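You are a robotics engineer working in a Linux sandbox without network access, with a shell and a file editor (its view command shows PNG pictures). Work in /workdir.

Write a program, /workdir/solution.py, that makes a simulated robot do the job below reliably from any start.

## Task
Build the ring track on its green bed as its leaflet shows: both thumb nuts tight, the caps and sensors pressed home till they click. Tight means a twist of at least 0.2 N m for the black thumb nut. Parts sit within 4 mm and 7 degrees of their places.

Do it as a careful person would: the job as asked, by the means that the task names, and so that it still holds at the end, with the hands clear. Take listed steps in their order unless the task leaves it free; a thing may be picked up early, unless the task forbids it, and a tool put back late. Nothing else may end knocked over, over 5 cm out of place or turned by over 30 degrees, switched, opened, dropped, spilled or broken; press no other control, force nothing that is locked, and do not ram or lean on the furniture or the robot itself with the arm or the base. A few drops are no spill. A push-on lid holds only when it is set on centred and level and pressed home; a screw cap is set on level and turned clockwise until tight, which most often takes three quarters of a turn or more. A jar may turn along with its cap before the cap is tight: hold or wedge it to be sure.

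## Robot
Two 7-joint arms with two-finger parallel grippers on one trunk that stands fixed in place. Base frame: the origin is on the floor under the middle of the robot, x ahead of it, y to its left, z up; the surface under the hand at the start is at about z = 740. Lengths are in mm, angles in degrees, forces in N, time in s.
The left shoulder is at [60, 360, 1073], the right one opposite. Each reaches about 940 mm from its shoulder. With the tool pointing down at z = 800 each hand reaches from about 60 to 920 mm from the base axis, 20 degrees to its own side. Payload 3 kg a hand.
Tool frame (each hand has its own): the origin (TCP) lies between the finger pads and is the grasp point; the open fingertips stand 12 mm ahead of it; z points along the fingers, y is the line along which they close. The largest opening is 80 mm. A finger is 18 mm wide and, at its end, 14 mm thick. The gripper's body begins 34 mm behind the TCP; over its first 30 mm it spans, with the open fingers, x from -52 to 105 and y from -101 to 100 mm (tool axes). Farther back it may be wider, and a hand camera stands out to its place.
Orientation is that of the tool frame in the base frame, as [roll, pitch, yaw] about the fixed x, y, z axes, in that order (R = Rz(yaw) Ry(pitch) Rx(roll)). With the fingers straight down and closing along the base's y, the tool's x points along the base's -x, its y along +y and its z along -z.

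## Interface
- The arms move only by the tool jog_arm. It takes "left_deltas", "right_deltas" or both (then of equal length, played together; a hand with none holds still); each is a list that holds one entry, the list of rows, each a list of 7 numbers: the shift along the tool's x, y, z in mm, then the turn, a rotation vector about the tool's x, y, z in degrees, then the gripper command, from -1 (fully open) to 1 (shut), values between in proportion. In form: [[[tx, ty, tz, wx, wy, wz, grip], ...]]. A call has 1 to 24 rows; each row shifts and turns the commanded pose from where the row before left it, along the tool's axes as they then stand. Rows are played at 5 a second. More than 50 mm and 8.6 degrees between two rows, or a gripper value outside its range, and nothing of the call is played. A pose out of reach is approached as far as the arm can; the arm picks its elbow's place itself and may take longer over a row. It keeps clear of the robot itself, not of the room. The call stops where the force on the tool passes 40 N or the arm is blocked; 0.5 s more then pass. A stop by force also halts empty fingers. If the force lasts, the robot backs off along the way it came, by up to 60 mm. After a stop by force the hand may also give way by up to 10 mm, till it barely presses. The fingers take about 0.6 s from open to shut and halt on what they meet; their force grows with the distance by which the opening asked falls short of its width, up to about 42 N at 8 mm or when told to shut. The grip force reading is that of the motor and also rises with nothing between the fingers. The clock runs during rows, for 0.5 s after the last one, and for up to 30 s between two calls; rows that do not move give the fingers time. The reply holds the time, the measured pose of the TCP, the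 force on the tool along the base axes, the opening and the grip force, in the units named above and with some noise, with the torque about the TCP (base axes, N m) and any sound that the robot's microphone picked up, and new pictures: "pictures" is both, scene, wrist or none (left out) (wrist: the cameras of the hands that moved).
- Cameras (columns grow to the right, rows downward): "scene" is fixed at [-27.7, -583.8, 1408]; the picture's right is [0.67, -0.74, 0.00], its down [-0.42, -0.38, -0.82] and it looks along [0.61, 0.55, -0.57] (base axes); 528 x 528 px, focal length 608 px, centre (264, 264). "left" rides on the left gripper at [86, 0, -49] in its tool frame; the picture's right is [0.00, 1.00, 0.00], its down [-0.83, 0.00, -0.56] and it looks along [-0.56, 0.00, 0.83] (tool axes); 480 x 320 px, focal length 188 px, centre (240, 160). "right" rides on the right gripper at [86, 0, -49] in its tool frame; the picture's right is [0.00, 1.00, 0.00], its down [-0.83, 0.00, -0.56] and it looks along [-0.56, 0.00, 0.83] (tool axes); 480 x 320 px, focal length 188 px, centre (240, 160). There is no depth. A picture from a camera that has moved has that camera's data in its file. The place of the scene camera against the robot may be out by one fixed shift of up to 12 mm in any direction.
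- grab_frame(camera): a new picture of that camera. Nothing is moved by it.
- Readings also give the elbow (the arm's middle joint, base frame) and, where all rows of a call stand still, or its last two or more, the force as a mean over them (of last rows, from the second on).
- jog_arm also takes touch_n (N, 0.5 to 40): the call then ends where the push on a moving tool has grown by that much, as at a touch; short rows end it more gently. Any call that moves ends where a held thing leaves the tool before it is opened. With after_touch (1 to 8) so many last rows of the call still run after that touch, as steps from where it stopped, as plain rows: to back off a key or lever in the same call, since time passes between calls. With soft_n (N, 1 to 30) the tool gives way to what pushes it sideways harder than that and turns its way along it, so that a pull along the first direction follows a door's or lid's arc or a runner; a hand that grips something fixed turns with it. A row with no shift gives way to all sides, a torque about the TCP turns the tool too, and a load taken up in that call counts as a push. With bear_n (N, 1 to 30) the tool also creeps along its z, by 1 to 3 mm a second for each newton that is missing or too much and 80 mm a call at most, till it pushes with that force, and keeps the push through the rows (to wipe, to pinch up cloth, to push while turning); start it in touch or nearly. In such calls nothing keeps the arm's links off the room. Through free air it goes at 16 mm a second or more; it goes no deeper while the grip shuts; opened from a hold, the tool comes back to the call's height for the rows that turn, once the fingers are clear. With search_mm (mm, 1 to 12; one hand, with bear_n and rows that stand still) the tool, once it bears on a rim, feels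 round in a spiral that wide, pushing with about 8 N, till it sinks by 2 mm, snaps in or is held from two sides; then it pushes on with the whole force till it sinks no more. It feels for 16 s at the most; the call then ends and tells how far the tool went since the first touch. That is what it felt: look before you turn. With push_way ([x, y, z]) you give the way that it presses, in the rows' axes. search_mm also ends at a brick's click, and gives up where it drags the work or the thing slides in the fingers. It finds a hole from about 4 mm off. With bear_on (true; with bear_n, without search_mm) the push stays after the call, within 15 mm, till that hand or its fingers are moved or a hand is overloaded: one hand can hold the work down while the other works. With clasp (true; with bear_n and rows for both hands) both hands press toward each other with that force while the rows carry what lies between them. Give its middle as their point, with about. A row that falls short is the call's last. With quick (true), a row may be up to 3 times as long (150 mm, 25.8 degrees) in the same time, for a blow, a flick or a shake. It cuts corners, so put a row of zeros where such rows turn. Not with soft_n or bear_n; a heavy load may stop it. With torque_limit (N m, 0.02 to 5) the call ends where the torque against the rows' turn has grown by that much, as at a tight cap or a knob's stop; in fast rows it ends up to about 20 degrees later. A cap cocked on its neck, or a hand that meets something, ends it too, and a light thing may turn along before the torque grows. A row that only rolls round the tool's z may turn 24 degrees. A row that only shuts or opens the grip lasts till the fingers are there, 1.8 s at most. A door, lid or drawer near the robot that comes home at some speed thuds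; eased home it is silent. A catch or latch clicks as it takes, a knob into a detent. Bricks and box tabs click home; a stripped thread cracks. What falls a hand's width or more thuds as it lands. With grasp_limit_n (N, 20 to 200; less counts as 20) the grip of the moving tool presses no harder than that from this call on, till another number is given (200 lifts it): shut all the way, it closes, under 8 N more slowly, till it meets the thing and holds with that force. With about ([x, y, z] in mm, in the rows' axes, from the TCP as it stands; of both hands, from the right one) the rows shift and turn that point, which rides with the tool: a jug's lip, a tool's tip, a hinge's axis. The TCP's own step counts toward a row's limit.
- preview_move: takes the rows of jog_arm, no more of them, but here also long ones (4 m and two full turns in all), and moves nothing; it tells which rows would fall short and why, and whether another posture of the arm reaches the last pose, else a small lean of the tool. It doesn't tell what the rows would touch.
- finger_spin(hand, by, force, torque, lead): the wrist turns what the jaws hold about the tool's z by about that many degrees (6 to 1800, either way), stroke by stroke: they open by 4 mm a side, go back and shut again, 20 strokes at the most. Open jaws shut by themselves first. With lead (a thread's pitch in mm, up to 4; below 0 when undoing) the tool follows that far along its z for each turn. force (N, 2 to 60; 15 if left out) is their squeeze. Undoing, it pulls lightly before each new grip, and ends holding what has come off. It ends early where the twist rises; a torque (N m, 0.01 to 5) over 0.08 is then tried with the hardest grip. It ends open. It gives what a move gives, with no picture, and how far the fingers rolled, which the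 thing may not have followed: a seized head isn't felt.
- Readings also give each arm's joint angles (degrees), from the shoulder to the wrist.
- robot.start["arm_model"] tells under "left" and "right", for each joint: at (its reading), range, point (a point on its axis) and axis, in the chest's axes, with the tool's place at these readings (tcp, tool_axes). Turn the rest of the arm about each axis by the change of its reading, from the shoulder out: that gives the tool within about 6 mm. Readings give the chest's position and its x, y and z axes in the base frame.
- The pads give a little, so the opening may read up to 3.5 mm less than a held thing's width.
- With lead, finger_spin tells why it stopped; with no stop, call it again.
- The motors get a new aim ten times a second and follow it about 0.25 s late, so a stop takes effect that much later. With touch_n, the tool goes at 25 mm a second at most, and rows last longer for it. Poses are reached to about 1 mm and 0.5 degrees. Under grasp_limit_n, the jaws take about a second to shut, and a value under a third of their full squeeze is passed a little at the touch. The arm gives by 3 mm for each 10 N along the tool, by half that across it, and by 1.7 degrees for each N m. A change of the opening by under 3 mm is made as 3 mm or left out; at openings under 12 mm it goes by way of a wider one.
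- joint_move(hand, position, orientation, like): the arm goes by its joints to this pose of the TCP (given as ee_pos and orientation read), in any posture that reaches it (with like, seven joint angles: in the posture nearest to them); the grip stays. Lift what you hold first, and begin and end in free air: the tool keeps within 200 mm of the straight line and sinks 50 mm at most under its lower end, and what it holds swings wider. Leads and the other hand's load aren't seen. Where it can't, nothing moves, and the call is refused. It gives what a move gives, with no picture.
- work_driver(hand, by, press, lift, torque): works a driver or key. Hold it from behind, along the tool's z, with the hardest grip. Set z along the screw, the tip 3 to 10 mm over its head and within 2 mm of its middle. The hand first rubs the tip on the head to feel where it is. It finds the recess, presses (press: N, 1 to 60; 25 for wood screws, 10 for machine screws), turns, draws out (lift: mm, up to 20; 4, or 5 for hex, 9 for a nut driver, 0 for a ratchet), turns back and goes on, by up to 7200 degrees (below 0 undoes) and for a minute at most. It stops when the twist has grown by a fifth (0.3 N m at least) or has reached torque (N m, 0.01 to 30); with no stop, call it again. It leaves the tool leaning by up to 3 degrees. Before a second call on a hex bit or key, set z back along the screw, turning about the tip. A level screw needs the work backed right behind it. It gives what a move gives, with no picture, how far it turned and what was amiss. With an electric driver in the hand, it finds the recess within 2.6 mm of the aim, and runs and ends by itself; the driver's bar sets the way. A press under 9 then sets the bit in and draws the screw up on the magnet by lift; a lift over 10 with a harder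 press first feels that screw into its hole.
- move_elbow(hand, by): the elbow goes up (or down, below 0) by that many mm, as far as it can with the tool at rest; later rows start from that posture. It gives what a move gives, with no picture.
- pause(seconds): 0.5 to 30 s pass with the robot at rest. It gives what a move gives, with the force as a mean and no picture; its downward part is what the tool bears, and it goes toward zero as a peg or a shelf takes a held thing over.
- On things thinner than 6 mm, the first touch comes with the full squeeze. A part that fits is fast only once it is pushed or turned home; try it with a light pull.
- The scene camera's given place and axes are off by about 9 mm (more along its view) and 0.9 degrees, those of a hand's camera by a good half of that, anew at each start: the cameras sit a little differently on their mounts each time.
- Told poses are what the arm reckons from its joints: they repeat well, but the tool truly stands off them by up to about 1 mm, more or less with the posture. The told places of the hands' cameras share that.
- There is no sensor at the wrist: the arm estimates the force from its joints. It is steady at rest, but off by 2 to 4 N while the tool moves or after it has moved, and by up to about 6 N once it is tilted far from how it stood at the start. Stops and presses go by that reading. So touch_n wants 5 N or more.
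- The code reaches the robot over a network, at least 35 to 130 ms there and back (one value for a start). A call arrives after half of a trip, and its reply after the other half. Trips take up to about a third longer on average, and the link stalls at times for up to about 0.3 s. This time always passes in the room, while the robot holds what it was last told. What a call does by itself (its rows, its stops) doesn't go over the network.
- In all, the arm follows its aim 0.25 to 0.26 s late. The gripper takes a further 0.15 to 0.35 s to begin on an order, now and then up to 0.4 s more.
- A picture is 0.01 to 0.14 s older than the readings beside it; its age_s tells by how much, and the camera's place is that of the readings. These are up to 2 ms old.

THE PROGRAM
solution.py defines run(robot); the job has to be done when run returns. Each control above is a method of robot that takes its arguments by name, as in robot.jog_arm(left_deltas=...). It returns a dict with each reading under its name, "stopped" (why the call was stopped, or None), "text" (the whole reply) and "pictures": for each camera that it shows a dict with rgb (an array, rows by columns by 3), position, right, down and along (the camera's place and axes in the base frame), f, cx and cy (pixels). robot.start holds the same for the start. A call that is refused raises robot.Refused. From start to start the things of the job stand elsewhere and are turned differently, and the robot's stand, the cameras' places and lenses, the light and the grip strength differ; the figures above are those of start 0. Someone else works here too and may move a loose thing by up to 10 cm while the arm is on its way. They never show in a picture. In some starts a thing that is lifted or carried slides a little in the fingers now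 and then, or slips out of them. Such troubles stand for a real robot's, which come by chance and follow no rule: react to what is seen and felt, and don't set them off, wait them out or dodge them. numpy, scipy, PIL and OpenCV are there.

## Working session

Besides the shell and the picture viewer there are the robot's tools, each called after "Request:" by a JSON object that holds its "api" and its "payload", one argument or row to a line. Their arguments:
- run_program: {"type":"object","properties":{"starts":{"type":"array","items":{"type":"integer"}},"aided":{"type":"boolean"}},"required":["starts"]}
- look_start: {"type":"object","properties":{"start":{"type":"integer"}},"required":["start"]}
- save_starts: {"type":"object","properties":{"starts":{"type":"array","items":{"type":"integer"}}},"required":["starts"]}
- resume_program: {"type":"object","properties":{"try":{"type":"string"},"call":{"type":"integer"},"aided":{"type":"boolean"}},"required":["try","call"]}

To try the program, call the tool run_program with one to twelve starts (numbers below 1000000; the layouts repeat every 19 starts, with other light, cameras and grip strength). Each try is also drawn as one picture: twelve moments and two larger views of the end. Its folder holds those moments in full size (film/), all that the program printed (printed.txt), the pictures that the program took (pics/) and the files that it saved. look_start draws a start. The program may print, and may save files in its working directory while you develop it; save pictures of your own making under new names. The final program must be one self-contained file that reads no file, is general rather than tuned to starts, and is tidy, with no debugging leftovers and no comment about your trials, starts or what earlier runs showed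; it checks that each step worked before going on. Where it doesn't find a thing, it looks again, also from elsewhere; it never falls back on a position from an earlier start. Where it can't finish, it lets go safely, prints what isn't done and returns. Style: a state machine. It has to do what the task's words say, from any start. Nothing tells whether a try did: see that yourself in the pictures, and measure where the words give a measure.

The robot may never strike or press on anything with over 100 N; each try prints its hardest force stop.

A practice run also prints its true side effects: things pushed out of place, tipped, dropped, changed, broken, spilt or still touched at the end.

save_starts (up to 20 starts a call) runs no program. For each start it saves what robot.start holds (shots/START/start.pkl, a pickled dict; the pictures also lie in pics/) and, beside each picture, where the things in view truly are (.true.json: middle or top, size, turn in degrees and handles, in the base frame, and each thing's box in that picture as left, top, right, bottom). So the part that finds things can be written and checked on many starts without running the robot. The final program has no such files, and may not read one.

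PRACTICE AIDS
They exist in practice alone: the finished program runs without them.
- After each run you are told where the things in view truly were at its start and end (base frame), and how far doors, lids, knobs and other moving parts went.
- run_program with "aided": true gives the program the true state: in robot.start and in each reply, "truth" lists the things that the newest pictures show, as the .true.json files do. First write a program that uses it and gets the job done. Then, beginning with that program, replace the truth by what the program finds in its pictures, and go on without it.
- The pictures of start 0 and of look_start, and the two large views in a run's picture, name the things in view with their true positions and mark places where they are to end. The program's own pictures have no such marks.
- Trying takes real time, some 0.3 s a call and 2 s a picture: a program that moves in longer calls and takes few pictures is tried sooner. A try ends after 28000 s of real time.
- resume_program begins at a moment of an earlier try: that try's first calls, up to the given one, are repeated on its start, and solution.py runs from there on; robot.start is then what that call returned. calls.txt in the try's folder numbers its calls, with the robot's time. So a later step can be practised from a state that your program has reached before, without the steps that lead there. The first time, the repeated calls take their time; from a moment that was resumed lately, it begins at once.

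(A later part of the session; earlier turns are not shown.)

```bash
cd /workdir && cat src/z_machine.py
```

```text
# ----------------------------------------------------------------------------------------------
# The state machine
# ----------------------------------------------------------------------------------------------

NUT_TORQUES = (0.33, 0.33, 0.33, 0.33, 0.28, 0.25)
NUT_THREAD = 7.6
NUT_PITCH = 1.25
SNAP_FORCES = (15, 23, 30, 35)
MOST_TRIES = 14
BED_VIEWS = [(0, -20, 200, 0, 0), (0, -55, 125, 0, -18), (20, 0, 130, 50, 0), (0, 10, 140, 0, 18),
             (0, 0, 130, -80, 0)]
SURVEY_POINTS = [(-70, 80), (-220, 50), (-220, -170), (-70, -170), (80, -170), (230, -170),
                 (380, -170), (380, 60), (230, 60), (80, 80)]


class State(enum.Enum):
    """Each value names the Builder's method that does the state's work and returns the next."""
    FIND_BED = "find_bed"
    CALIBRATE = "calibrate"
    SURVEY = "survey"
    CHOOSE = "choose"
    SEARCH = "search"
    APPROACH = "approach"
    GRASP = "grasp"
    LOOSEN = "loosen"
    LIFT = "lift"
    CARRY = "carry"
    SET_DOWN = "set_down"
    INSERT = "insert"
    TIGHTEN = "tighten"
    CHECK = "check"
    RECOVER = "recover"
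    FINISH = "finish"
    END = None


class Stuck(Exception):
    """The job can't be brought any farther."""


class Builder:
    def __init__(self, robot):
        self.robot = robot
        self.arms = [Arm(robot, "left"), Arm(robot, "right")]
        self.steps = leaflet_steps()
        self.world = self.planner = self.plan = None
        self.final_move = False
        self.lost_at = []
        self.tries = collections.Counter()

    def run(self):
        state = State.FIND_BED
        while state is not State.END:
            try:
                state = getattr(self, state.value)()
            except (Blocked, self.robot.Refused) as trouble:
                print(f"{state.value}: {trouble}")
                state = State.RECOVER
            except Stuck as trouble:
                print(f"Giving up: {trouble}")
                state = State.FINISH

    # --- helpers ---

    @property
    def step(self):
        return next((step for step in self.steps if not step.done), None)

    @property
    def needed(self):
        return collections.Counter(step.kind.name for step in self.steps if not step.done)

    @property
    def missing(self):
        return [name for name, count in self.needed.items() if len(self.world.stock(KINDS[name])) < count]

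    def attempt(self, what, most=MOST_TRIES):
        """Count a try at something within the present step; returns how many went before."""
        self.tries[self.step, what] += 1
        if self.tries[self.step, what] > most:
            raise Stuck(f"too many tries to {what}")
        return self.tries[self.step, what] - 1

    def use(self, arm):
        for other in self.arms:
            if other is not arm and not other.parked:
                self.park(other)
        self.arm = arm
        return arm

    def park(self, arm):
        home = shift(300, 430 * arm.outward, 1030) @ DOWN
        if self.world:
            self.travel(arm, home)
        else:
            arm.move(home)
        arm.parked = True

    def travel(self, arm, goal):
        load = [self.plan.thing] if arm.holding else []
        solids = self.plan.loaded_hand if load else hand_solids(round(max(arm.width, arm.opening)))
        corners = self.world.obstacles(*load).route(arm, arm.aim, goal, solids)
        if not corners:
            arm.out_of_reach.append(goal)
            raise OutOfReach(f"the {arm.side} arm has no clear way")
        arm.move(*corners)

    def look_at(self, points, yaw=0):
        """Pictures from above these points of the table (in the bed's frame)."""
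        views, obstacles = [], self.world.obstacles()
        for x, y in points:
            options = []
            for inward, back, arm in itertools.product((0, 60, 120, 180), (0, 60, 120), self.arms):
                spot = carry(self.world.bed, (x - inward * np.sign(x), y - back, 180))
                tool = shift(*spot) @ turn(z=yaw) @ shift(x=30) @ DOWN
                options.append(((inward + back) / 20 + arm.parked + arm.strain(tool), (arm, tool)))
            best = cheapest(options, lambda option: 20 * obstacles.crowding(option[1], OPEN), 40)
            if best:
                arm, tool = best[1]
                self.use(arm).opening = OPEN
                with contextlib.suppress(OutOfReach):
                    self.travel(arm, tool)
                views.append(arm.look())
        return views

    def lose(self, *things):
        """These things aren't where they were thought to be."""
        self.lost_at += [carry(inv(self.world.bed), thing.middle)[:2] for thing in things]
        self.world.loose = [thing for thing in self.world.loose if thing not in things]
        return State.SEARCH

    def off_place(self, pose):
        """Where the planned thing, with that pose, is from the present step's place."""
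        return (carry(pose, self.plan.thing.kind.shape.middle)
                - carry(self.arm.bed @ self.step.place, self.step.kind.shape.middle))

    def let_go(self):
        """Open a little and draw back the way the hand came."""
        arm = self.arm
        if arm.opening == 0:
            arm.open(arm.width + 9)
        arm.move(shift(*40 * arm.bed[:3, :3] @ self.plan.way) @ arm.aim, step=15)

    def measure_grip(self, doubt=0.04):
        """Look at how the part sits in the fingers now. Returns the picture and how sure that is."""
        plan, view = self.plan, self.arm.look()
        if not self.arm.holding:
            raise Blocked(f"the {plan.thing.kind.name} slipped out")
        finder, doubt = self.world.finder([view], plan.thing), doubt + 0.08 * plan.edge_on
        sure, held = finder.in_hand(plan.thing.kind, inv(plan.grip), inv(plan.first_grip), doubt)
        plan.grip = inv(held)
        return view, sure

    # --- getting to know the bench ---

    def find_bed(self):
        shift_x = (0, 120, -60)[self.attempt("find the bed", 3)]
        views = []
        for arm in self.arms:
            arm.move(shift(300 + shift_x, 200 * arm.outward, 1080) @ DOWN)
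            views.append(arm.look())
            learn_table_tone(views[-1:], shift(z=TABLE_Z), (450, -250), (750, 250))
        bed = find_bed(views)
        for arm in self.arms:
            arm.bed = bed
        return State.FIND_BED if bed is None else State.CALIBRATE

    def calibrate(self):
        for arm in reversed(self.arms):
            side, views = self.use(arm).outward, []
            inward = unit((arm.shoulder - arm.bed[:3, 3]) * (1, 1, 0))
            for x, y, z, yaw, lean in BED_VIEWS:
                tool = shift(*carry(arm.bed, (x * side, y, z))) @ turn(z=yaw * side) @ DOWN @ turn(y=lean)
                back = min(range(0, 241, 20), key=lambda by: by / 50 + arm.strain(shift(*by * inward) @ tool))
                with contextlib.suppress(OutOfReach):
                    arm.move(shift(*back * inward) @ tool)
                views.append(arm.look())
            arm.move(views[0].tool)
            learn_table_tone(views, arm.bed, (-200, -150), (200, 130))
            bed = find_bed(views)
            mount, bed, share = calibrate(views, arm.bed if bed is None else bed)
            if share < 0.45:
                return State.FIND_BED
            arm.camera.mount, arm.bed = mount, bed
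        if gap(*(arm.bed for arm in self.arms))[0] > 4:
            return State.FIND_BED
        self.world = World(self.arm.bed)
        self.planner = Planner(self.world, self.arms, self.steps)
        return State.SURVEY

    def survey(self):
        views = self.look_at(SURVEY_POINTS, (0, 20, -20, 0)[self.attempt("survey the bench", 4)])
        if not self.world.find_fixtures(views):
            return State.SURVEY
        self.world.find_parts(views, self.needed, strayed=False, enough=0.45)
        self.world.find_clutter(views)
        return State.SEARCH if self.missing else State.CHOOSE

    def search(self):
        """Look round where things were lost, or else over the whole bench, each time turned anew."""
        world, step, nearby, rounds = self.world, self.step, bool(self.lost_at), 0
        if nearby:
            self.attempt("find a part again", 30)
            x, y = self.lost_at[-1]
            views = self.look_at([(x - 60, y - 50), (x + 60, y - 50), (x, y + 40)])
            self.lost_at.pop()
        else:
            rounds = self.attempt("find the missing parts", 5)
            views = self.look_at(SURVEY_POINTS, (25, -25, 50, -50, 0)[rounds])
        self.lose(*world.moved(views))
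        world.find_at(views, step.kind, [world.bed @ step.place], self.needed[step.kind.name], strayed=True)
        world.find_parts(views, self.needed, strayed=True, enough=0.5 - 0.03 * rounds)
        world.find_clutter(views)
        if not self.missing:
            self.lost_at = []
        return State.SEARCH if self.missing and (nearby or self.lost_at) else State.CHOOSE

    # --- deciding what to move ---

    def choose(self):
        step = self.step
        if step is None:
            return State.FINISH
        if not self.world.stock(step.kind):
            return State.SEARCH
        early = self.attempt(f"plan for the {step.name}", 60) < 20
        room = early and self.planner.make_room(step)
        direct = not room and self.planner.place(step)
        self.plan, self.final_move = room or direct or self.planner.prepare(step), bool(direct)
        if not self.plan:
            if self.attempt(f"find a way to take the {step.name}", 3) != 1:
                return self.lose(*self.world.stock(step.kind))
            self.world.clutter = []
            return State.CHOOSE
        self.use(self.plan.arm)
        return State.APPROACH if self.within_reach(self.plan) else State.CHOOSE

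    def hover_height(self):
        return self.step.travel + 20 if self.final_move else 30

    def within_reach(self, plan):
        """Ask the arm whether it can go all the way; what it can't is barred from later plans."""
        arm, above = plan.arm, shift(z=75) @ plan.pick
        there = self.world.obstacles().route(arm, arm.aim, above, hand_solids(plan.opening))
        if not there or not arm.reaches(there + [plan.pick]):
            arm.out_of_reach.append(plan.pick)
            return False
        onward = self.world.obstacles(plan.thing).route(
            arm, shift(z=35) @ plan.pick, plan.place(self.hover_height()), plan.loaded_hand)
        if not onward or not arm.reaches(there + [plan.pick] + onward + [plan.place()]):
            arm.out_of_reach.append(plan.place())
            return False
        return True

    # --- moving a part ---

    def approach(self):
        """Come down over the part, and see that it and its neighbours are still there.

        Where these close looks have twice been gainsaid by wider ones, the fingers decide."""
        arm, plan, thing, views = self.arm, self.plan, self.plan.thing, []
        wary = self.attempt("come down on a part", 15) % 3 < 2
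        arm.opening = plan.opening
        self.travel(arm, shift(z=75) @ plan.pick)
        for height in (75, 30):
            arm.move(shift(z=height) @ plan.pick, step=25)
            views.append(arm.look())
            finder, before, expected = self.world.finder(views, thing), thing.pose, plan.pick
            spread = EDGE_ON if plan.edge_on else self.world.spread_of(thing)
            sure, pose = finder.follow(thing.kind, thing.pose, spread)
            if thing.strayed and len(views) > 1:
                spot = shift(*thing.middle[:2], thing.corners[:, 2].min()) @ turn(z=heading(pose[:3, 0]))
                other = finder.settle_anyhow(thing.kind, spot)
                sure, pose = other if other[0] > sure + 0.03 else (sure, pose)
                thing.strayed = False
            if sure > 0.35 and finder.refine(views[-1:], thing.kind, pose, spread, (2, 1.5))[0] > 0.17:
                thing.pose = pose
            elif wary:
                return self.lose(thing)
            moved = wary and self.world.moved(views[-1:])
            if moved:
                return self.lose(*moved)
            if (angle_between(before[2, :3], thing.pose[2, :3]) > 8 or gap(expected, plan.pick)[1] > 30
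                    or self.world.obstacles(thing).clearance(hand_solids(plan.opening), plan.pick) < 0):
                return State.CHOOSE
        del self.tries[self.step, "come down on a part"]
        return State.GRASP

    def grasp(self):
        arm, plan = self.arm, self.plan
        self.attempt("take a part", 30)
        flat = plan.thing.flat
        arm.feel([shift(z=20) @ plan.pick, shift(z=-5 * flat) @ plan.pick], 2 if flat else 4,
                 touch_n=6 if flat else 10)
        if gap(arm.pose, plan.pick)[0] < 5 + 2 * flat:
            arm.open(0)
            if arm.holding and abs(arm.width - plan.width) < 4 + abs(plan.skew) / 5:
                on_stud = self.step.threaded and norm(self.off_place(plan.thing.pose)[:2]) < 4
                return State.LOOSEN if on_stud and self.final_move else State.LIFT
            arm.open(plan.opening)
        arm.move(shift(z=50) @ arm.aim, step=15)
        return self.lose(plan.thing)

    def lift(self):
        """Lift the part; one that is part way on is drawn off the way it goes on."""
        arm, step, by = self.arm, self.step, 35 * UP
        if norm(self.off_place(self.plan.thing.pose)) < 20:
            by = (step.travel + 10) * arm.bed[:3, :3] @ step.way
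        arm.move(shift(*by) @ arm.aim, step=15)
        return State.CARRY

    def carry(self):
        """Bring the part over its goal; where it has slid too far for that, lay it down."""
        arm, plan = self.arm, self.plan
        unseen = self.measure_grip()[1] < 0.3 and not plan.edge_on
        if unseen and self.attempt("see the held part", 30) == 0 or not self.grip_suits():
            return self.put_aside()
        self.travel(arm, plan.place(self.hover_height()))
        return State.INSERT if self.final_move else State.SET_DOWN

    def grip_suits(self):
        """Whether the part can go to its goal as it now sits in the fingers."""
        plan, tool = self.plan, self.plan.place()
        if self.final_move and self.step.threaded:
            if norm(plan.grip[:2, 3]) > 1.5 or norm(lean_of(tool)) > 3:
                return False
        obstacles = self.world.obstacles(plan.thing)
        return (self.arm.strain(tool) < math.inf
                and obstacles.clearance(hand_solids(round(plan.width)), tool) > -1)

    def put_aside(self):
        """Carry the held part to a free spot, to take it anew from there."""
        self.attempt("put a part aside")
        plan = self.planner.lay_down(self.plan)
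        if plan:
            self.plan, self.final_move = plan, False
        self.travel(self.arm, self.plan.place(self.hover_height()))
        return State.INSERT if self.final_move else State.SET_DOWN

    def set_down(self):
        arm, plan = self.arm, self.plan
        self.measure_grip()
        arm.feel([plan.place(20), plan.place(-8)], 2, touch_n=6)
        plan.thing.pose = self.world.bed @ plan.goal
        self.let_go()
        return self.lose(plan.thing)

    # --- fitting a part ---

    def aim_at_base(self, view):
        """The tool's pose with the part at its place, by where the picture shows what it sits on."""
        plan, base = self.plan, self.world.named(self.step.base)
        held = Thing(plan.thing.kind, view.tool @ inv(plan.grip))
        expected = self.arm.bed @ inv(self.world.bed) @ base.pose
        finder = self.world.finder([view], base, plan.thing, more=[held])
        sure, pose = finder.refine([view], base.kind, expected, IN_PLACE, (3, 2, 1.5))
        trusted = sure > 0.45 and gap(pose, expected)[0] < 3
        return pose @ inv(expected) @ plan.place() if trusted else plan.place()

    def insert(self):
        """Line the part up, lower it by feel, and see that it has gone on before letting go."""
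        arm, plan, step = self.arm, self.plan, self.step
        self.measure_grip()
        if self.attempt(f"fit the {step.name}") % 3 == 2 or not self.grip_suits():
            return self.put_aside()
        arm.move(plan.place(step.travel + 7), step=20)
        seat = self.aim_at_base(self.measure_grip()[0])
        out = arm.bed[:3, :3] @ step.way
        rest = NUT_THREAD if step.threaded else 0

        def height():
            return (arm.pose[:3, 3] - seat[:3, 3]) @ out - rest

        arm.felt_home = False
        arm.feel([shift(*(step.travel + 3) * out) @ seat, shift(*(rest - 3) * out) @ seat], 2, touch_n=6)
        if height() > 3:
            arm.bear(8, -out, min(24, 5 + int(height() / 3)))
        if height() > (1.3 if rest else 3.5):
            arm.bear(10, -out, search_mm=1.5 if rest else 3)
        if step.snaps and height() < 5:
            self.press_home()
        if not arm.felt_home:
            self.measure_grip(0.25 if abs(height()) < 3 else 0.04)
            if norm(self.off_place(arm.pose @ inv(plan.grip))) > rest + np.clip(step.travel - 12, 4.5, 10):
                arm.move(shift(*(self.hover_height() - height()) * out) @ arm.aim, step=10)
                return State.CARRY
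        if rest:
            return State.TIGHTEN
        self.let_go()
        return State.CHECK

    def press_home(self):
        for force in SNAP_FORCES:
            if not self.arm.felt_home:
                self.arm.bear(force, self.arm.bed[:3, :3] @ self.step.push, 8)

    def tighten(self):
        """Run the nut down the whole of its thread, till the twist asked for is reached."""
        arm, rolled = self.arm, 0.0
        for torque in NUT_TORQUES:
            stop = arm.spin(by=1800, force=40, torque=torque, lead=NUT_PITCH)
            rolled += arm.reply["fingers rolled"]
            arm.felt_home = "torque asked for" in stop and rolled / 360 * NUT_PITCH > NUT_THREAD - 2.5
            if arm.felt_home:
                break
        self.let_go()
        return State.CHECK

    def loosen(self):
        """Take a nut that didn't go home off its stud again."""
        self.attempt(f"undo the {self.step.name}", 10)
        self.arm.spin(by=-1800, force=40, torque=1, lead=-NUT_PITCH)
        return State.LIFT if self.arm.holding else State.LOOSEN

    def check(self):
        """See that the part sits at its place, with the hand clear."""
        arm, step, thing = self.arm, self.step, self.plan.thing
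        views = [arm.look()]
        arm.opening = 60
        arm.move(shift(z=25) @ arm.aim)
        views.append(arm.look())
        goal = arm.bed @ self.plan.goal
        sure, pose = self.world.finder(views, thing).refine(views, step.kind, goal, SEATED)
        if self.plan.edge_on:
            views = self.look_at([(step.place[0, 3] + aside, -30) for aside in (-60, 80)])
            finder = self.world.finder(views, thing)
            sure_askew, askew = finder.lean(step.kind, pose)
            if sure_askew > finder.refine(views, step.kind, pose, SEATED)[0] + 0.05:
                pose = askew
        thing.pose = self.world.bed @ step.place
        seen_home = sure > 0.35 and np.less(gap(pose, goal), (3.5, 6)).all()
        if not (arm.felt_home if step.snaps or step.threaded else seen_home):
            return self.lose(thing)
        print(f"The {step.name} is in place.")
        self.world.loose.remove(thing)
        self.world.fast.append(thing)
        step.done = True
        for each in self.arms:
            each.felt_home, each.out_of_reach = False, []
        return State.CHOOSE

    # --- trouble, and the end ---

    def recover(self):
        arm = self.arm
        self.attempt("get past a stop")
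        if not self.world:
            return State.FIND_BED
        if not self.world.named("rack"):
            return State.SURVEY
        if arm.opening == 0:
            arm.open(0)
            if not arm.holding:
                self.plan.thing.pose = arm.pose @ inv(self.plan.grip)
                self.lose(self.plan.thing)
                arm.open(20)
        arm.move(shift(z=20) @ arm.aim, step=10)
        return State.CARRY if arm.holding else State.SEARCH if self.lost_at else State.CHOOSE

    def finish(self):
        """Lay down what is still held, take the hand clear of the work, and tell how things stand."""
        arm = self.arm
        with contextlib.suppress(Blocked, self.robot.Refused):
            aside = arm.holding and self.planner.lay_down(self.plan)
            if aside:
                self.plan = aside
                self.travel(arm, aside.place(30))
        with contextlib.suppress(Blocked, self.robot.Refused):
            if arm.holding:
                arm.feel([shift(z=-200) @ arm.aim], 4, touch_n=6)
                self.let_go()
            if self.world:
                self.look_at([(0, -170)])
        undone = [step.name for step in self.steps if not step.done]
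        print("Not done: " + ", ".join(undone) if undone else "The ring track is built.")
        return State.END


def run(robot):
    Builder(robot).run()
```

```bash
cd /workdir && cat src/e_arm.py src/g_steps.py src/h_world.py
```

```text
# ----------------------------------------------------------------------------------------------
# The arms
# ----------------------------------------------------------------------------------------------

DOWN = turn(y=180)
OPEN = 80.0
SHORT = "a pose is out of reach"


class Blocked(Exception):
    """A move through what was thought to be free air was stopped."""


class OutOfReach(Blocked):
    """The arm can't get to a pose."""


def lean_of(pose):
    """The rotation vector by which a tool leans away from pointing straight down."""
    return unit(np.cross(-UP, pose[:3, 2])) * angle_between(-UP, pose[:3, 2])


class Arm:
    """One arm. aim is its commanded pose, and bed the bed's pose as this arm reckons it.

    felt_home tells that its part has clicked in or drawn tight."""

    def __init__(self, robot, side):
        self.robot, self.side, self.reply = robot, side, robot.start
        model, picture = robot.start["arm_model"][side], robot.start["pictures"][side]
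        self.shoulder = np.add(robot.start["chest position"], model["point"][0])
        self.outward = np.sign(self.shoulder[1])
        self.upper_arm, self.forearm = norm(np.diff(np.array(model["point"])[[0, 3, 4]], axis=0), axis=1)
        self.mid_roll = self.outward * np.mean(model["range"][6])
        self.free_roll = np.ptp(model["range"][6]) / 2
        camera = shift(*picture["position"])
        camera[:3, :3] = Rotation.from_matrix(
            np.transpose([picture["right"], picture["down"], picture["along"]])).as_matrix()
        self.camera = Camera(inv(self.pose) @ camera)
        self.aim, self.opening = self.pose, OPEN
        self.bed = None
        self.parked = self.felt_home = False
        self.out_of_reach = []

    def reading(self, name):
        return self.reply[f"{self.side}_{name}"]

    @property
    def pose(self):
        pose = shift(*self.reading("ee_pos"))
        pose[:3, :3] = Rotation.from_euler("xyz", self.reading("orientation"), True).as_matrix()
        return pose

    @property
    def width(self):
        return self.reading("grip_width")

    @property
    def holding(self):
        return self.opening == 0 and self.width > 1.5

    def wrist(self, pose):
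        """Where the wrist is from the shoulder."""
        return carry(pose, (0, 0, -207)) - self.shoulder

    def roll(self, pose):
        """About how far the last joint stands from the middle of its range."""
        yaw = heading(-(turn(*-lean_of(pose)) @ pose)[:3, 0])
        return wrap(yaw - heading(self.wrist(pose)) - self.mid_roll)

    def strain(self, pose):
        """How awkward a pose is for this arm with its elbow up; infinite where it is out of reach."""
        wrist, roll = self.wrist(pose), abs(self.roll(pose))
        outward = unit(wrist * (1, 1, 0))
        joint = wrist - 88 * carry(turn(*lean_of(pose)), outward)
        stretch = norm(joint)
        if (not 225 < stretch < 700 or roll > self.free_roll - 10
                or self.shoulder[2] + joint[2] < TABLE_Z + 115
                or any(np.less(gap(pose, other), (40, 25)).all() for other in self.out_of_reach)):
            return math.inf
        at_wrist = math.acos((self.forearm ** 2 + stretch ** 2 - self.upper_arm ** 2)
                             / (2 * self.forearm * stretch))
        ahead = math.atan2(pose[:3, 2] @ outward, -pose[2, 2])
        aside = abs(math.degrees(math.asin(pose[1, 2] * outward[0] - pose[0, 2] * outward[1])))
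        bend = 78 + math.degrees(math.asin(joint[2] / stretch) - at_wrist - ahead)
        if bend < 0 and math.hypot(bend, aside) > 28:
            return math.inf
        return ((roll / 130) ** 4 + (max(stretch - 620, 280 - stretch, 0) / 40) ** 2
                + max(15 - bend, 0) * (aside + 10) / 300)

    def between(self, a, b, step, step_angle):
        """Poses from a to b that roll the way the last joint allows."""
        start, end = ([*pose[:3, 3], *lean_of(pose),
                       self.roll(pose) + self.mid_roll + heading(self.wrist(pose))]
                      for pose in (a, b))
        change = np.subtract(end, start)
        count = max(norm(change[:3]) / step, (norm(change[3:6]) + abs(change[6])) / step_angle, 1)
        return [nudge(values[:6]) @ turn(z=values[6]) @ DOWN
                for values in np.linspace(start, end, math.ceil(count) + 1)[1:]]

    def path(self, corners, step=45, step_angle=8.4):
        """Poses through the corners, with a halt at each."""
        return [pose for a, b in zip(corners, corners[1:]) if not np.allclose(a, b, 0, 1e-4)
                for pose in self.between(a, b, step, step_angle) + [b]]

    def rows(self, poses):
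        steps = [inv(a) @ b for a, b in zip([self.aim] + poses, poses)]
        return [np.round([*step[:3, 3], *turn_of(step), 1 - 2 * self.opening / OPEN], 4).tolist()
                for step in steps]

    def jog(self, poses, pictures="none", **options):
        """Play one row for each pose. Returns why that was stopped, or None."""
        self.reply = self.robot.jog_arm(pictures=pictures, **options,
                                        **{f"{self.side}_deltas": [self.rows(poses)]})
        self.felt_home |= bool(re.search("heard:.*(snap|click)", self.reply["text"]))
        miss = inv(poses[-1]) @ self.pose
        short = re.search(r"out of reach.*row (\d+)", self.reply["text"])
        if self.reply["stopped"] or "bear_n" in options:
            self.aim = self.pose
        elif np.less(gap(poses[-1], self.pose), (6, 3)).all():
            self.aim = poses[-1] @ nudge(0.2 * np.r_[miss[:3, 3], turn_of(miss)])
        elif short:
            self.aim = poses[int(short[1]) - 1]
            return SHORT
        else:
            self.aim = self.pose
        return self.reply["stopped"]

    def feel(self, corners, step=45, **options):
        """Go through the corners till something stops the hand, and tell what."""
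        poses, self.parked = self.path([self.aim] + corners, step), False
        for first in range(0, len(poses), 24):
            stop = self.jog(poses[first:first + 24], **options)
            if stop == SHORT:
                self.out_of_reach.append(corners[-1])
                self.jog(self.path([self.aim, self.pose])[:24])
                raise OutOfReach(f"the {self.side} arm fell short")
            if stop:
                return stop
        return None

    def move(self, *corners, step=45):
        stop = self.feel(list(corners), step)
        if stop:
            raise Blocked(f"the {self.side} arm was stopped: {stop}")

    def reaches(self, corners):
        poses = self.path([self.aim] + corners, 2000, 90)
        rows = [row for row in self.rows(poses) if any(row[:6])]
        text = self.robot.preview_move(**{f"{self.side}_deltas": [rows[:24]]})["text"]
        return "fall short" not in text

    def open(self, width):
        self.opening = min(width, OPEN)
        self.jog([self.aim] * 2)

    def look(self):
        self.jog([self.aim], pictures="wrist")
        return View(self.reply["pictures"][self.side], self.camera, self.pose, self.width)

    def bear(self, force, way, rows=6, **options):
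        """Creep that way (base axes) till the hand pushes with the force."""
        return self.jog([self.aim] * rows, bear_n=force, **options,
                        push_way=(self.aim[:3, :3].T @ way).tolist())

    def spin(self, **options):
        """Spin what is between the fingers, and tell why that ended early, if it did."""
        self.reply = self.robot.finger_spin(hand=self.side, **options)
        stop = self.reply["stopped"] or ""
        self.aim, self.opening = self.pose, 0 if "still held" in stop else self.width
        return stop


# ----------------------------------------------------------------------------------------------
# The leaflet's steps
# ----------------------------------------------------------------------------------------------

@dataclass(eq=False)
class Step:
    """A part's place on the bed, what it sits on, how far and from which way it goes on, and how
    far the hand may lean as it does."""
    name: str
    place: np.ndarray
    base: str
    travel: float
    way: np.ndarray
    lean: float
    done: bool = False

    @property
    def kind(self):
        return KINDS[self.name.split()[-1]]

    @property
    def snaps(self):
        return self.kind.name in ("cap", "sensor")

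    @property
    def push(self):
        """The way to press it home: on the track's ends, slanted in so that the track doesn't tip."""
        return unit(np.array([(8 - self.place[0, 3]) / 170 * (self.base == "rail"), 0, -1]))

    @property
    def threaded(self):
        return self.kind.name == "nut"

    @property
    def goals(self):
        return Goals([self.place @ twin for twin in self.kind.twins], self.way, self.lean)


def leaflet_steps():
    return [Step("coil", shift(0, 0, 19.5), "bed", 59, UP, 35),
            Step("left spring", shift(-59.8, 0, 23.4) @ turn(y=SLANT), "bed", 24, SLANT_UP, 70),
            Step("right spring", shift(46.2, 0, 23.4) @ turn(y=SLANT), "bed", 24, SLANT_UP, 70),
            Step("left weight", shift(-94, 0, 19.5), "bed", 27, UP, 35),
            Step("right weight", shift(94, 0, 19.5), "bed", 27, UP, 35),
            Step("left cap", shift(-94, 0, 39), "bed", 8, UP, 15),
            Step("right cap", shift(94, 0, 39), "bed", 8, UP, 15),
            Step("carrier", shift(7.5, 0, 75.4), "bed", 16, SLANT_UP, 35),
            Step("chute", shift(10, 0, 102.8), "carrier", 28, UP, 35),
            Step("rail", shift(0.5, 0, 112.6), "chute", 18, UP, 35),
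            Step("left nut", shift(-28, 10, 121.6), "rail", 9, UP, 3),
            Step("right nut", shift(44, 10, 121.6), "rail", 9, UP, 3),
            Step("stop", shift(107.8, 0, 112.8), "chute", 12, UP, 35),
            Step("left sensor", shift(-77.7, -8, 113.8), "rail", 8, UP, 65),
            Step("right sensor", shift(79.3, -8, 113.8), "rail", 8, UP, 65)]


# ----------------------------------------------------------------------------------------------
# What is known of the bench
# ----------------------------------------------------------------------------------------------

LEVELS = (0, 10, 21, 32, 46, 60, 103, 113, 122)


class World:
    """The things that stand fast, the tape on the bench, the loose parts, the clutter that belongs
    to no step, and the room that is kept for a hand."""

    def __init__(self, bed):
        self.bed, self.table = bed, bed[2, 3]
        self.fast = [Thing(KINDS["bed"], bed), Thing(KINDS["surrounds"], bed)]
        self.tape, self.loose, self.clutter, self.kept = [], [], [], []

    def things(self, *without):
        return [thing for thing in self.fast + self.loose if thing not in without]

    def named(self, name):
        return next((thing for thing in self.fast if thing.kind.name == name), None)

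    def stock(self, kind):
        return [thing for thing in self.loose if thing.kind is kind]

    def obstacles(self, *without, more=()):
        return Obstacles(self.things(*without) + self.clutter + list(more), self.table)

    def finder(self, views, *without, more=()):
        return Finder(views, self.things(*without) + self.tape + list(more))

    def grid(self, height=0.0):
        return Grid(self.bed @ shift(z=height), BENCH_LOW, BENCH_HIGH, 3)

    def spread_of(self, thing):
        """How far a loose thing's pose may be out."""
        level = min(thing.kind.tilt_between(way_up, thing.pose) for way_up in thing.kind.ways_up) < 2
        return ON_LEVEL if level and thing.corners[:, 2].min() < self.table + 2 else ASKEW

    def find_fixtures(self, views):
        """Find the tape, the leaflet and the rack; tell whether the last two are there."""
        grid = self.grid()
        stripe = np.median(grid.gather(views, [view.paint("yellow") for view in views], 0), 0) > 0.4
        if stripe.any():
            self.tape = [Thing(KINDS["tape"], self.bed @ shift(np.median(grid.x[0, stripe]), grid.y.mean()))]
        finder, rack = self.finder(views), KINDS["rack"]
        racks = [finder.settle(rack, spot, rack.ways_up) for spot in finder.spots(rack, grid)]
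        leaflet = find_leaflet(views, self.bed)
        if leaflet is None or not racks or racks[0][0] < 0.3:
            return False
        self.fast += [Thing(KINDS["leaflet"], leaflet), Thing(rack, racks[0][1])]
        return True

    def moved(self, views):
        """The loose things whose places these pictures show empty."""
        return [thing for thing in self.loose if self.finder(views, thing).misses(thing)]

    def find_at(self, views, kind, places, count, strayed):
        """Look for parts at these poses, or strayed ones askew there, till there are that many."""
        for place in places:
            taken = any(overlap(Thing(kind, place), thing) for thing in self.things() if thing.kind is kind)
            if len(self.stock(kind)) < count and not taken:
                finder = self.finder(views)
                sure, pose = finder.follow(kind, place, NEAR_SEAT)
                if strayed:
                    sure, pose = max((sure, pose), finder.lean(kind, pose), key=by_first)
                if sure > (0.5 if strayed else 0.33) and gap(pose, place)[0] < 10:
                    self.loose.append(Thing(kind, pose, strayed and gap(pose, place)[1] > 10))

    def find_parts(self, views, needed, strayed, enough):
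        """Look for parts till there are as many of each kind as needed says."""
        slots = [self.named("rack").pose @ slot for slot in RACK_SLOTS]
        self.find_at(views, KINDS["spring"], slots, needed["spring"], strayed)
        grids = [self.grid(height) for height in (LEVELS if strayed else LEVELS[:1])]
        for names in (("carrier", "chute", "rail", "coil", "spring"),
                      ("weight", "cap", "nut", "stop", "sensor")):
            kinds = [KINDS[name] for name in names if len(self.stock(KINDS[name])) < needed[name]]
            if any(kind.paint == "dark" for kind in kinds):
                kinds.append(KINDS["roller"])
            for thing in self.finder(views).find(kinds, grids, strayed, enough):
                if len(self.stock(thing.kind)) < needed[thing.kind.name]:
                    self.loose.append(thing)

    def find_clutter(self, views):
        """Take whatever else covers the table in these pictures for something to keep clear of."""
        grid = self.grid()
        points = grid.points(0)
        known = bodies_of(self.things() + self.tape)
        looks = sum(read((view.open & ~view.cover(known, 4)).astype(np.float32), view.project(points))
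                    * (norm(points - view.pose[:3, 3], axis=-1) < 340) for view in views)
        covered = ndimage.binary_opening((looks > 1.5) & ~grid.shows(views, "table"), np.ones((3, 3)))
        seen = points[looks > 1.5]
        self.clutter = [thing for thing in self.clutter
                        if not (norm(seen[:, :2] - thing.middle[:2], axis=1) < 30).any()]
        labels, count = ndimage.label(covered)
        for index in range(1, count + 1):
            (x, y), size, yaw = cv2.minAreaRect(points[labels == index][:, :2].astype(np.float32))
            shape = Shape([block(size[0] + 8, size[1] + 8, 0, 22)])
            self.clutter.append(Thing(fixture("clutter", shape), shift(x, y, self.table) @ turn(z=yaw)))

    def free_spots(self, thing):
        """Places before the bed, in its frame, with room to lay a thing down; the best first."""
        room = 30 if thing.kind.long else thing.kind.shape.radius
        others = [solid.moved(inv(self.bed) @ pose)
                  for solid, pose in bodies_of(self.things(thing) + self.clutter + self.kept)]
        points = Grid(np.eye(4), (-250, -180), (340, 20), 10).points(10).reshape(-1, 3)
        free = np.min([solid.distance(points) for solid in others], 0) - room
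        here = carry(inv(self.bed), thing.middle)
        worth = np.minimum(free, 70) - 0.05 * norm(points - here, axis=1) - 0.03 * np.abs(points[:, 0])
        worth -= 0.5 * np.maximum(400 - carry(self.bed, points)[:, 0], 0)
        spots = []
        for index in np.argsort(-worth):
            if free[index] > 10 and all(norm(points[index] - other) > 70 for other in spots):
                spots.append(points[index])
        return [shift(x, y) for x, y, _ in spots[:8]]

    def rests(self, thing, spot, way_up):
        """The turned spots, in the bed's frame, on which a thing fits when it lies that way up."""
        obstacles, kind = self.obstacles(thing), thing.kind
        level = sum((way_up @ twin @ inv(way_up))[2, 2] > 0.999 for twin in kind.twins)
        for yaw in range(0, 360 // level, 30):
            pose = kind.lying(spot @ turn(z=yaw), way_up)
            if ((carry(pose, kind.shape.corners)[:, :2] > BENCH_LOW).all()
                    and obstacles.clearance(kind.shape.bodies, self.bed @ pose) >= 10):
                yield spot @ turn(z=yaw)
```

```bash
cd /workdir && ./bd && cat bd && cat dev/brief.py && python dev/lint.py
```

```text
2229 lines
#!/bin/bash
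# dev build: ./bd [resume=RUN:CALL] [until=left_nut] [drop=0.3] [kinds=nut,cap]
cd /workdir; python build.py dev/hook.py
python - "$@" <<'PY'
import sys
c={}
for a in sys.argv[1:]:
    k,v=a.split('=')
    c[k]={'resume':lambda v:'/workdir/runs/%s/state%s.pkl'%tuple(v.split(':')),'drop':float,'nopress':int,'tilt':int,'kinds':lambda v:v.split(','),'until':lambda v:v.replace('_',' ')}[k](v)
open('solution.py','a').write(f'_CFG.update({c})\n')
PY
# compact story of each try in a run: only what's unusual
import sys,re,glob,numpy as np
sq=lambda s:re.sub(r'\[ +','[',re.sub(r' +',' ',s)).replace('. ',' ').replace('.]',']')
for d in sorted(glob.glob(f'/workdir/runs/{sys.argv[1]}*')):
    out=[];st='';last='';spins=[];seen={}
    for l in open(d+'/log.txt'):
        l=l.strip()
        if l.startswith('STATE'):
            st=l[6:]; k=st.rsplit(' call',1)[0]; seen[k]=seen.get(k,0)+1
            if st.startswith(('press','loosen')) or (st.startswith(('insert','calib','survey')) and seen[k]>1): out.append(st)
            if st.startswith('search') and not last.startswith(('set_down','recover')): out.append(f'{last.split()[0]}->{st}')
            last=st
        elif l.startswith('plan') and ('ASIDE' in l or 'UNREACH' in l): out.append(sq(l[5:].split(' leans')[0])+(' UNREACH' if 'UNREACH' in l else ''))
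        elif l.startswith('found') and not st.startswith('survey'): out.append(sq(l.split(' clutter')[0]).replace(' missing []',''))
        elif l.startswith('found') and 'missing []' not in l: out.append('survey '+l[l.index('missing'):].split(' clutter')[0])
        elif l.startswith('INJECT'): out.append(sq(l))
        elif l.startswith('PRINT') and 'in place' not in l and 'is built' not in l and 'injected' not in l: out.append(('SLIP' if 'left the tool' in l else l[6:100])+' @'+st)
        elif ' fin ' in l: spins.append(re.search(r'rolled: (-?\d+)',l)[1]+('!' if 'stopped' in l else ''))
    J=np.loadtxt(d+'/joints.txt')
    print(d.split('/')[-1],' | '.join(out),'| spins',*spins,'\n')
lines>110: []
```

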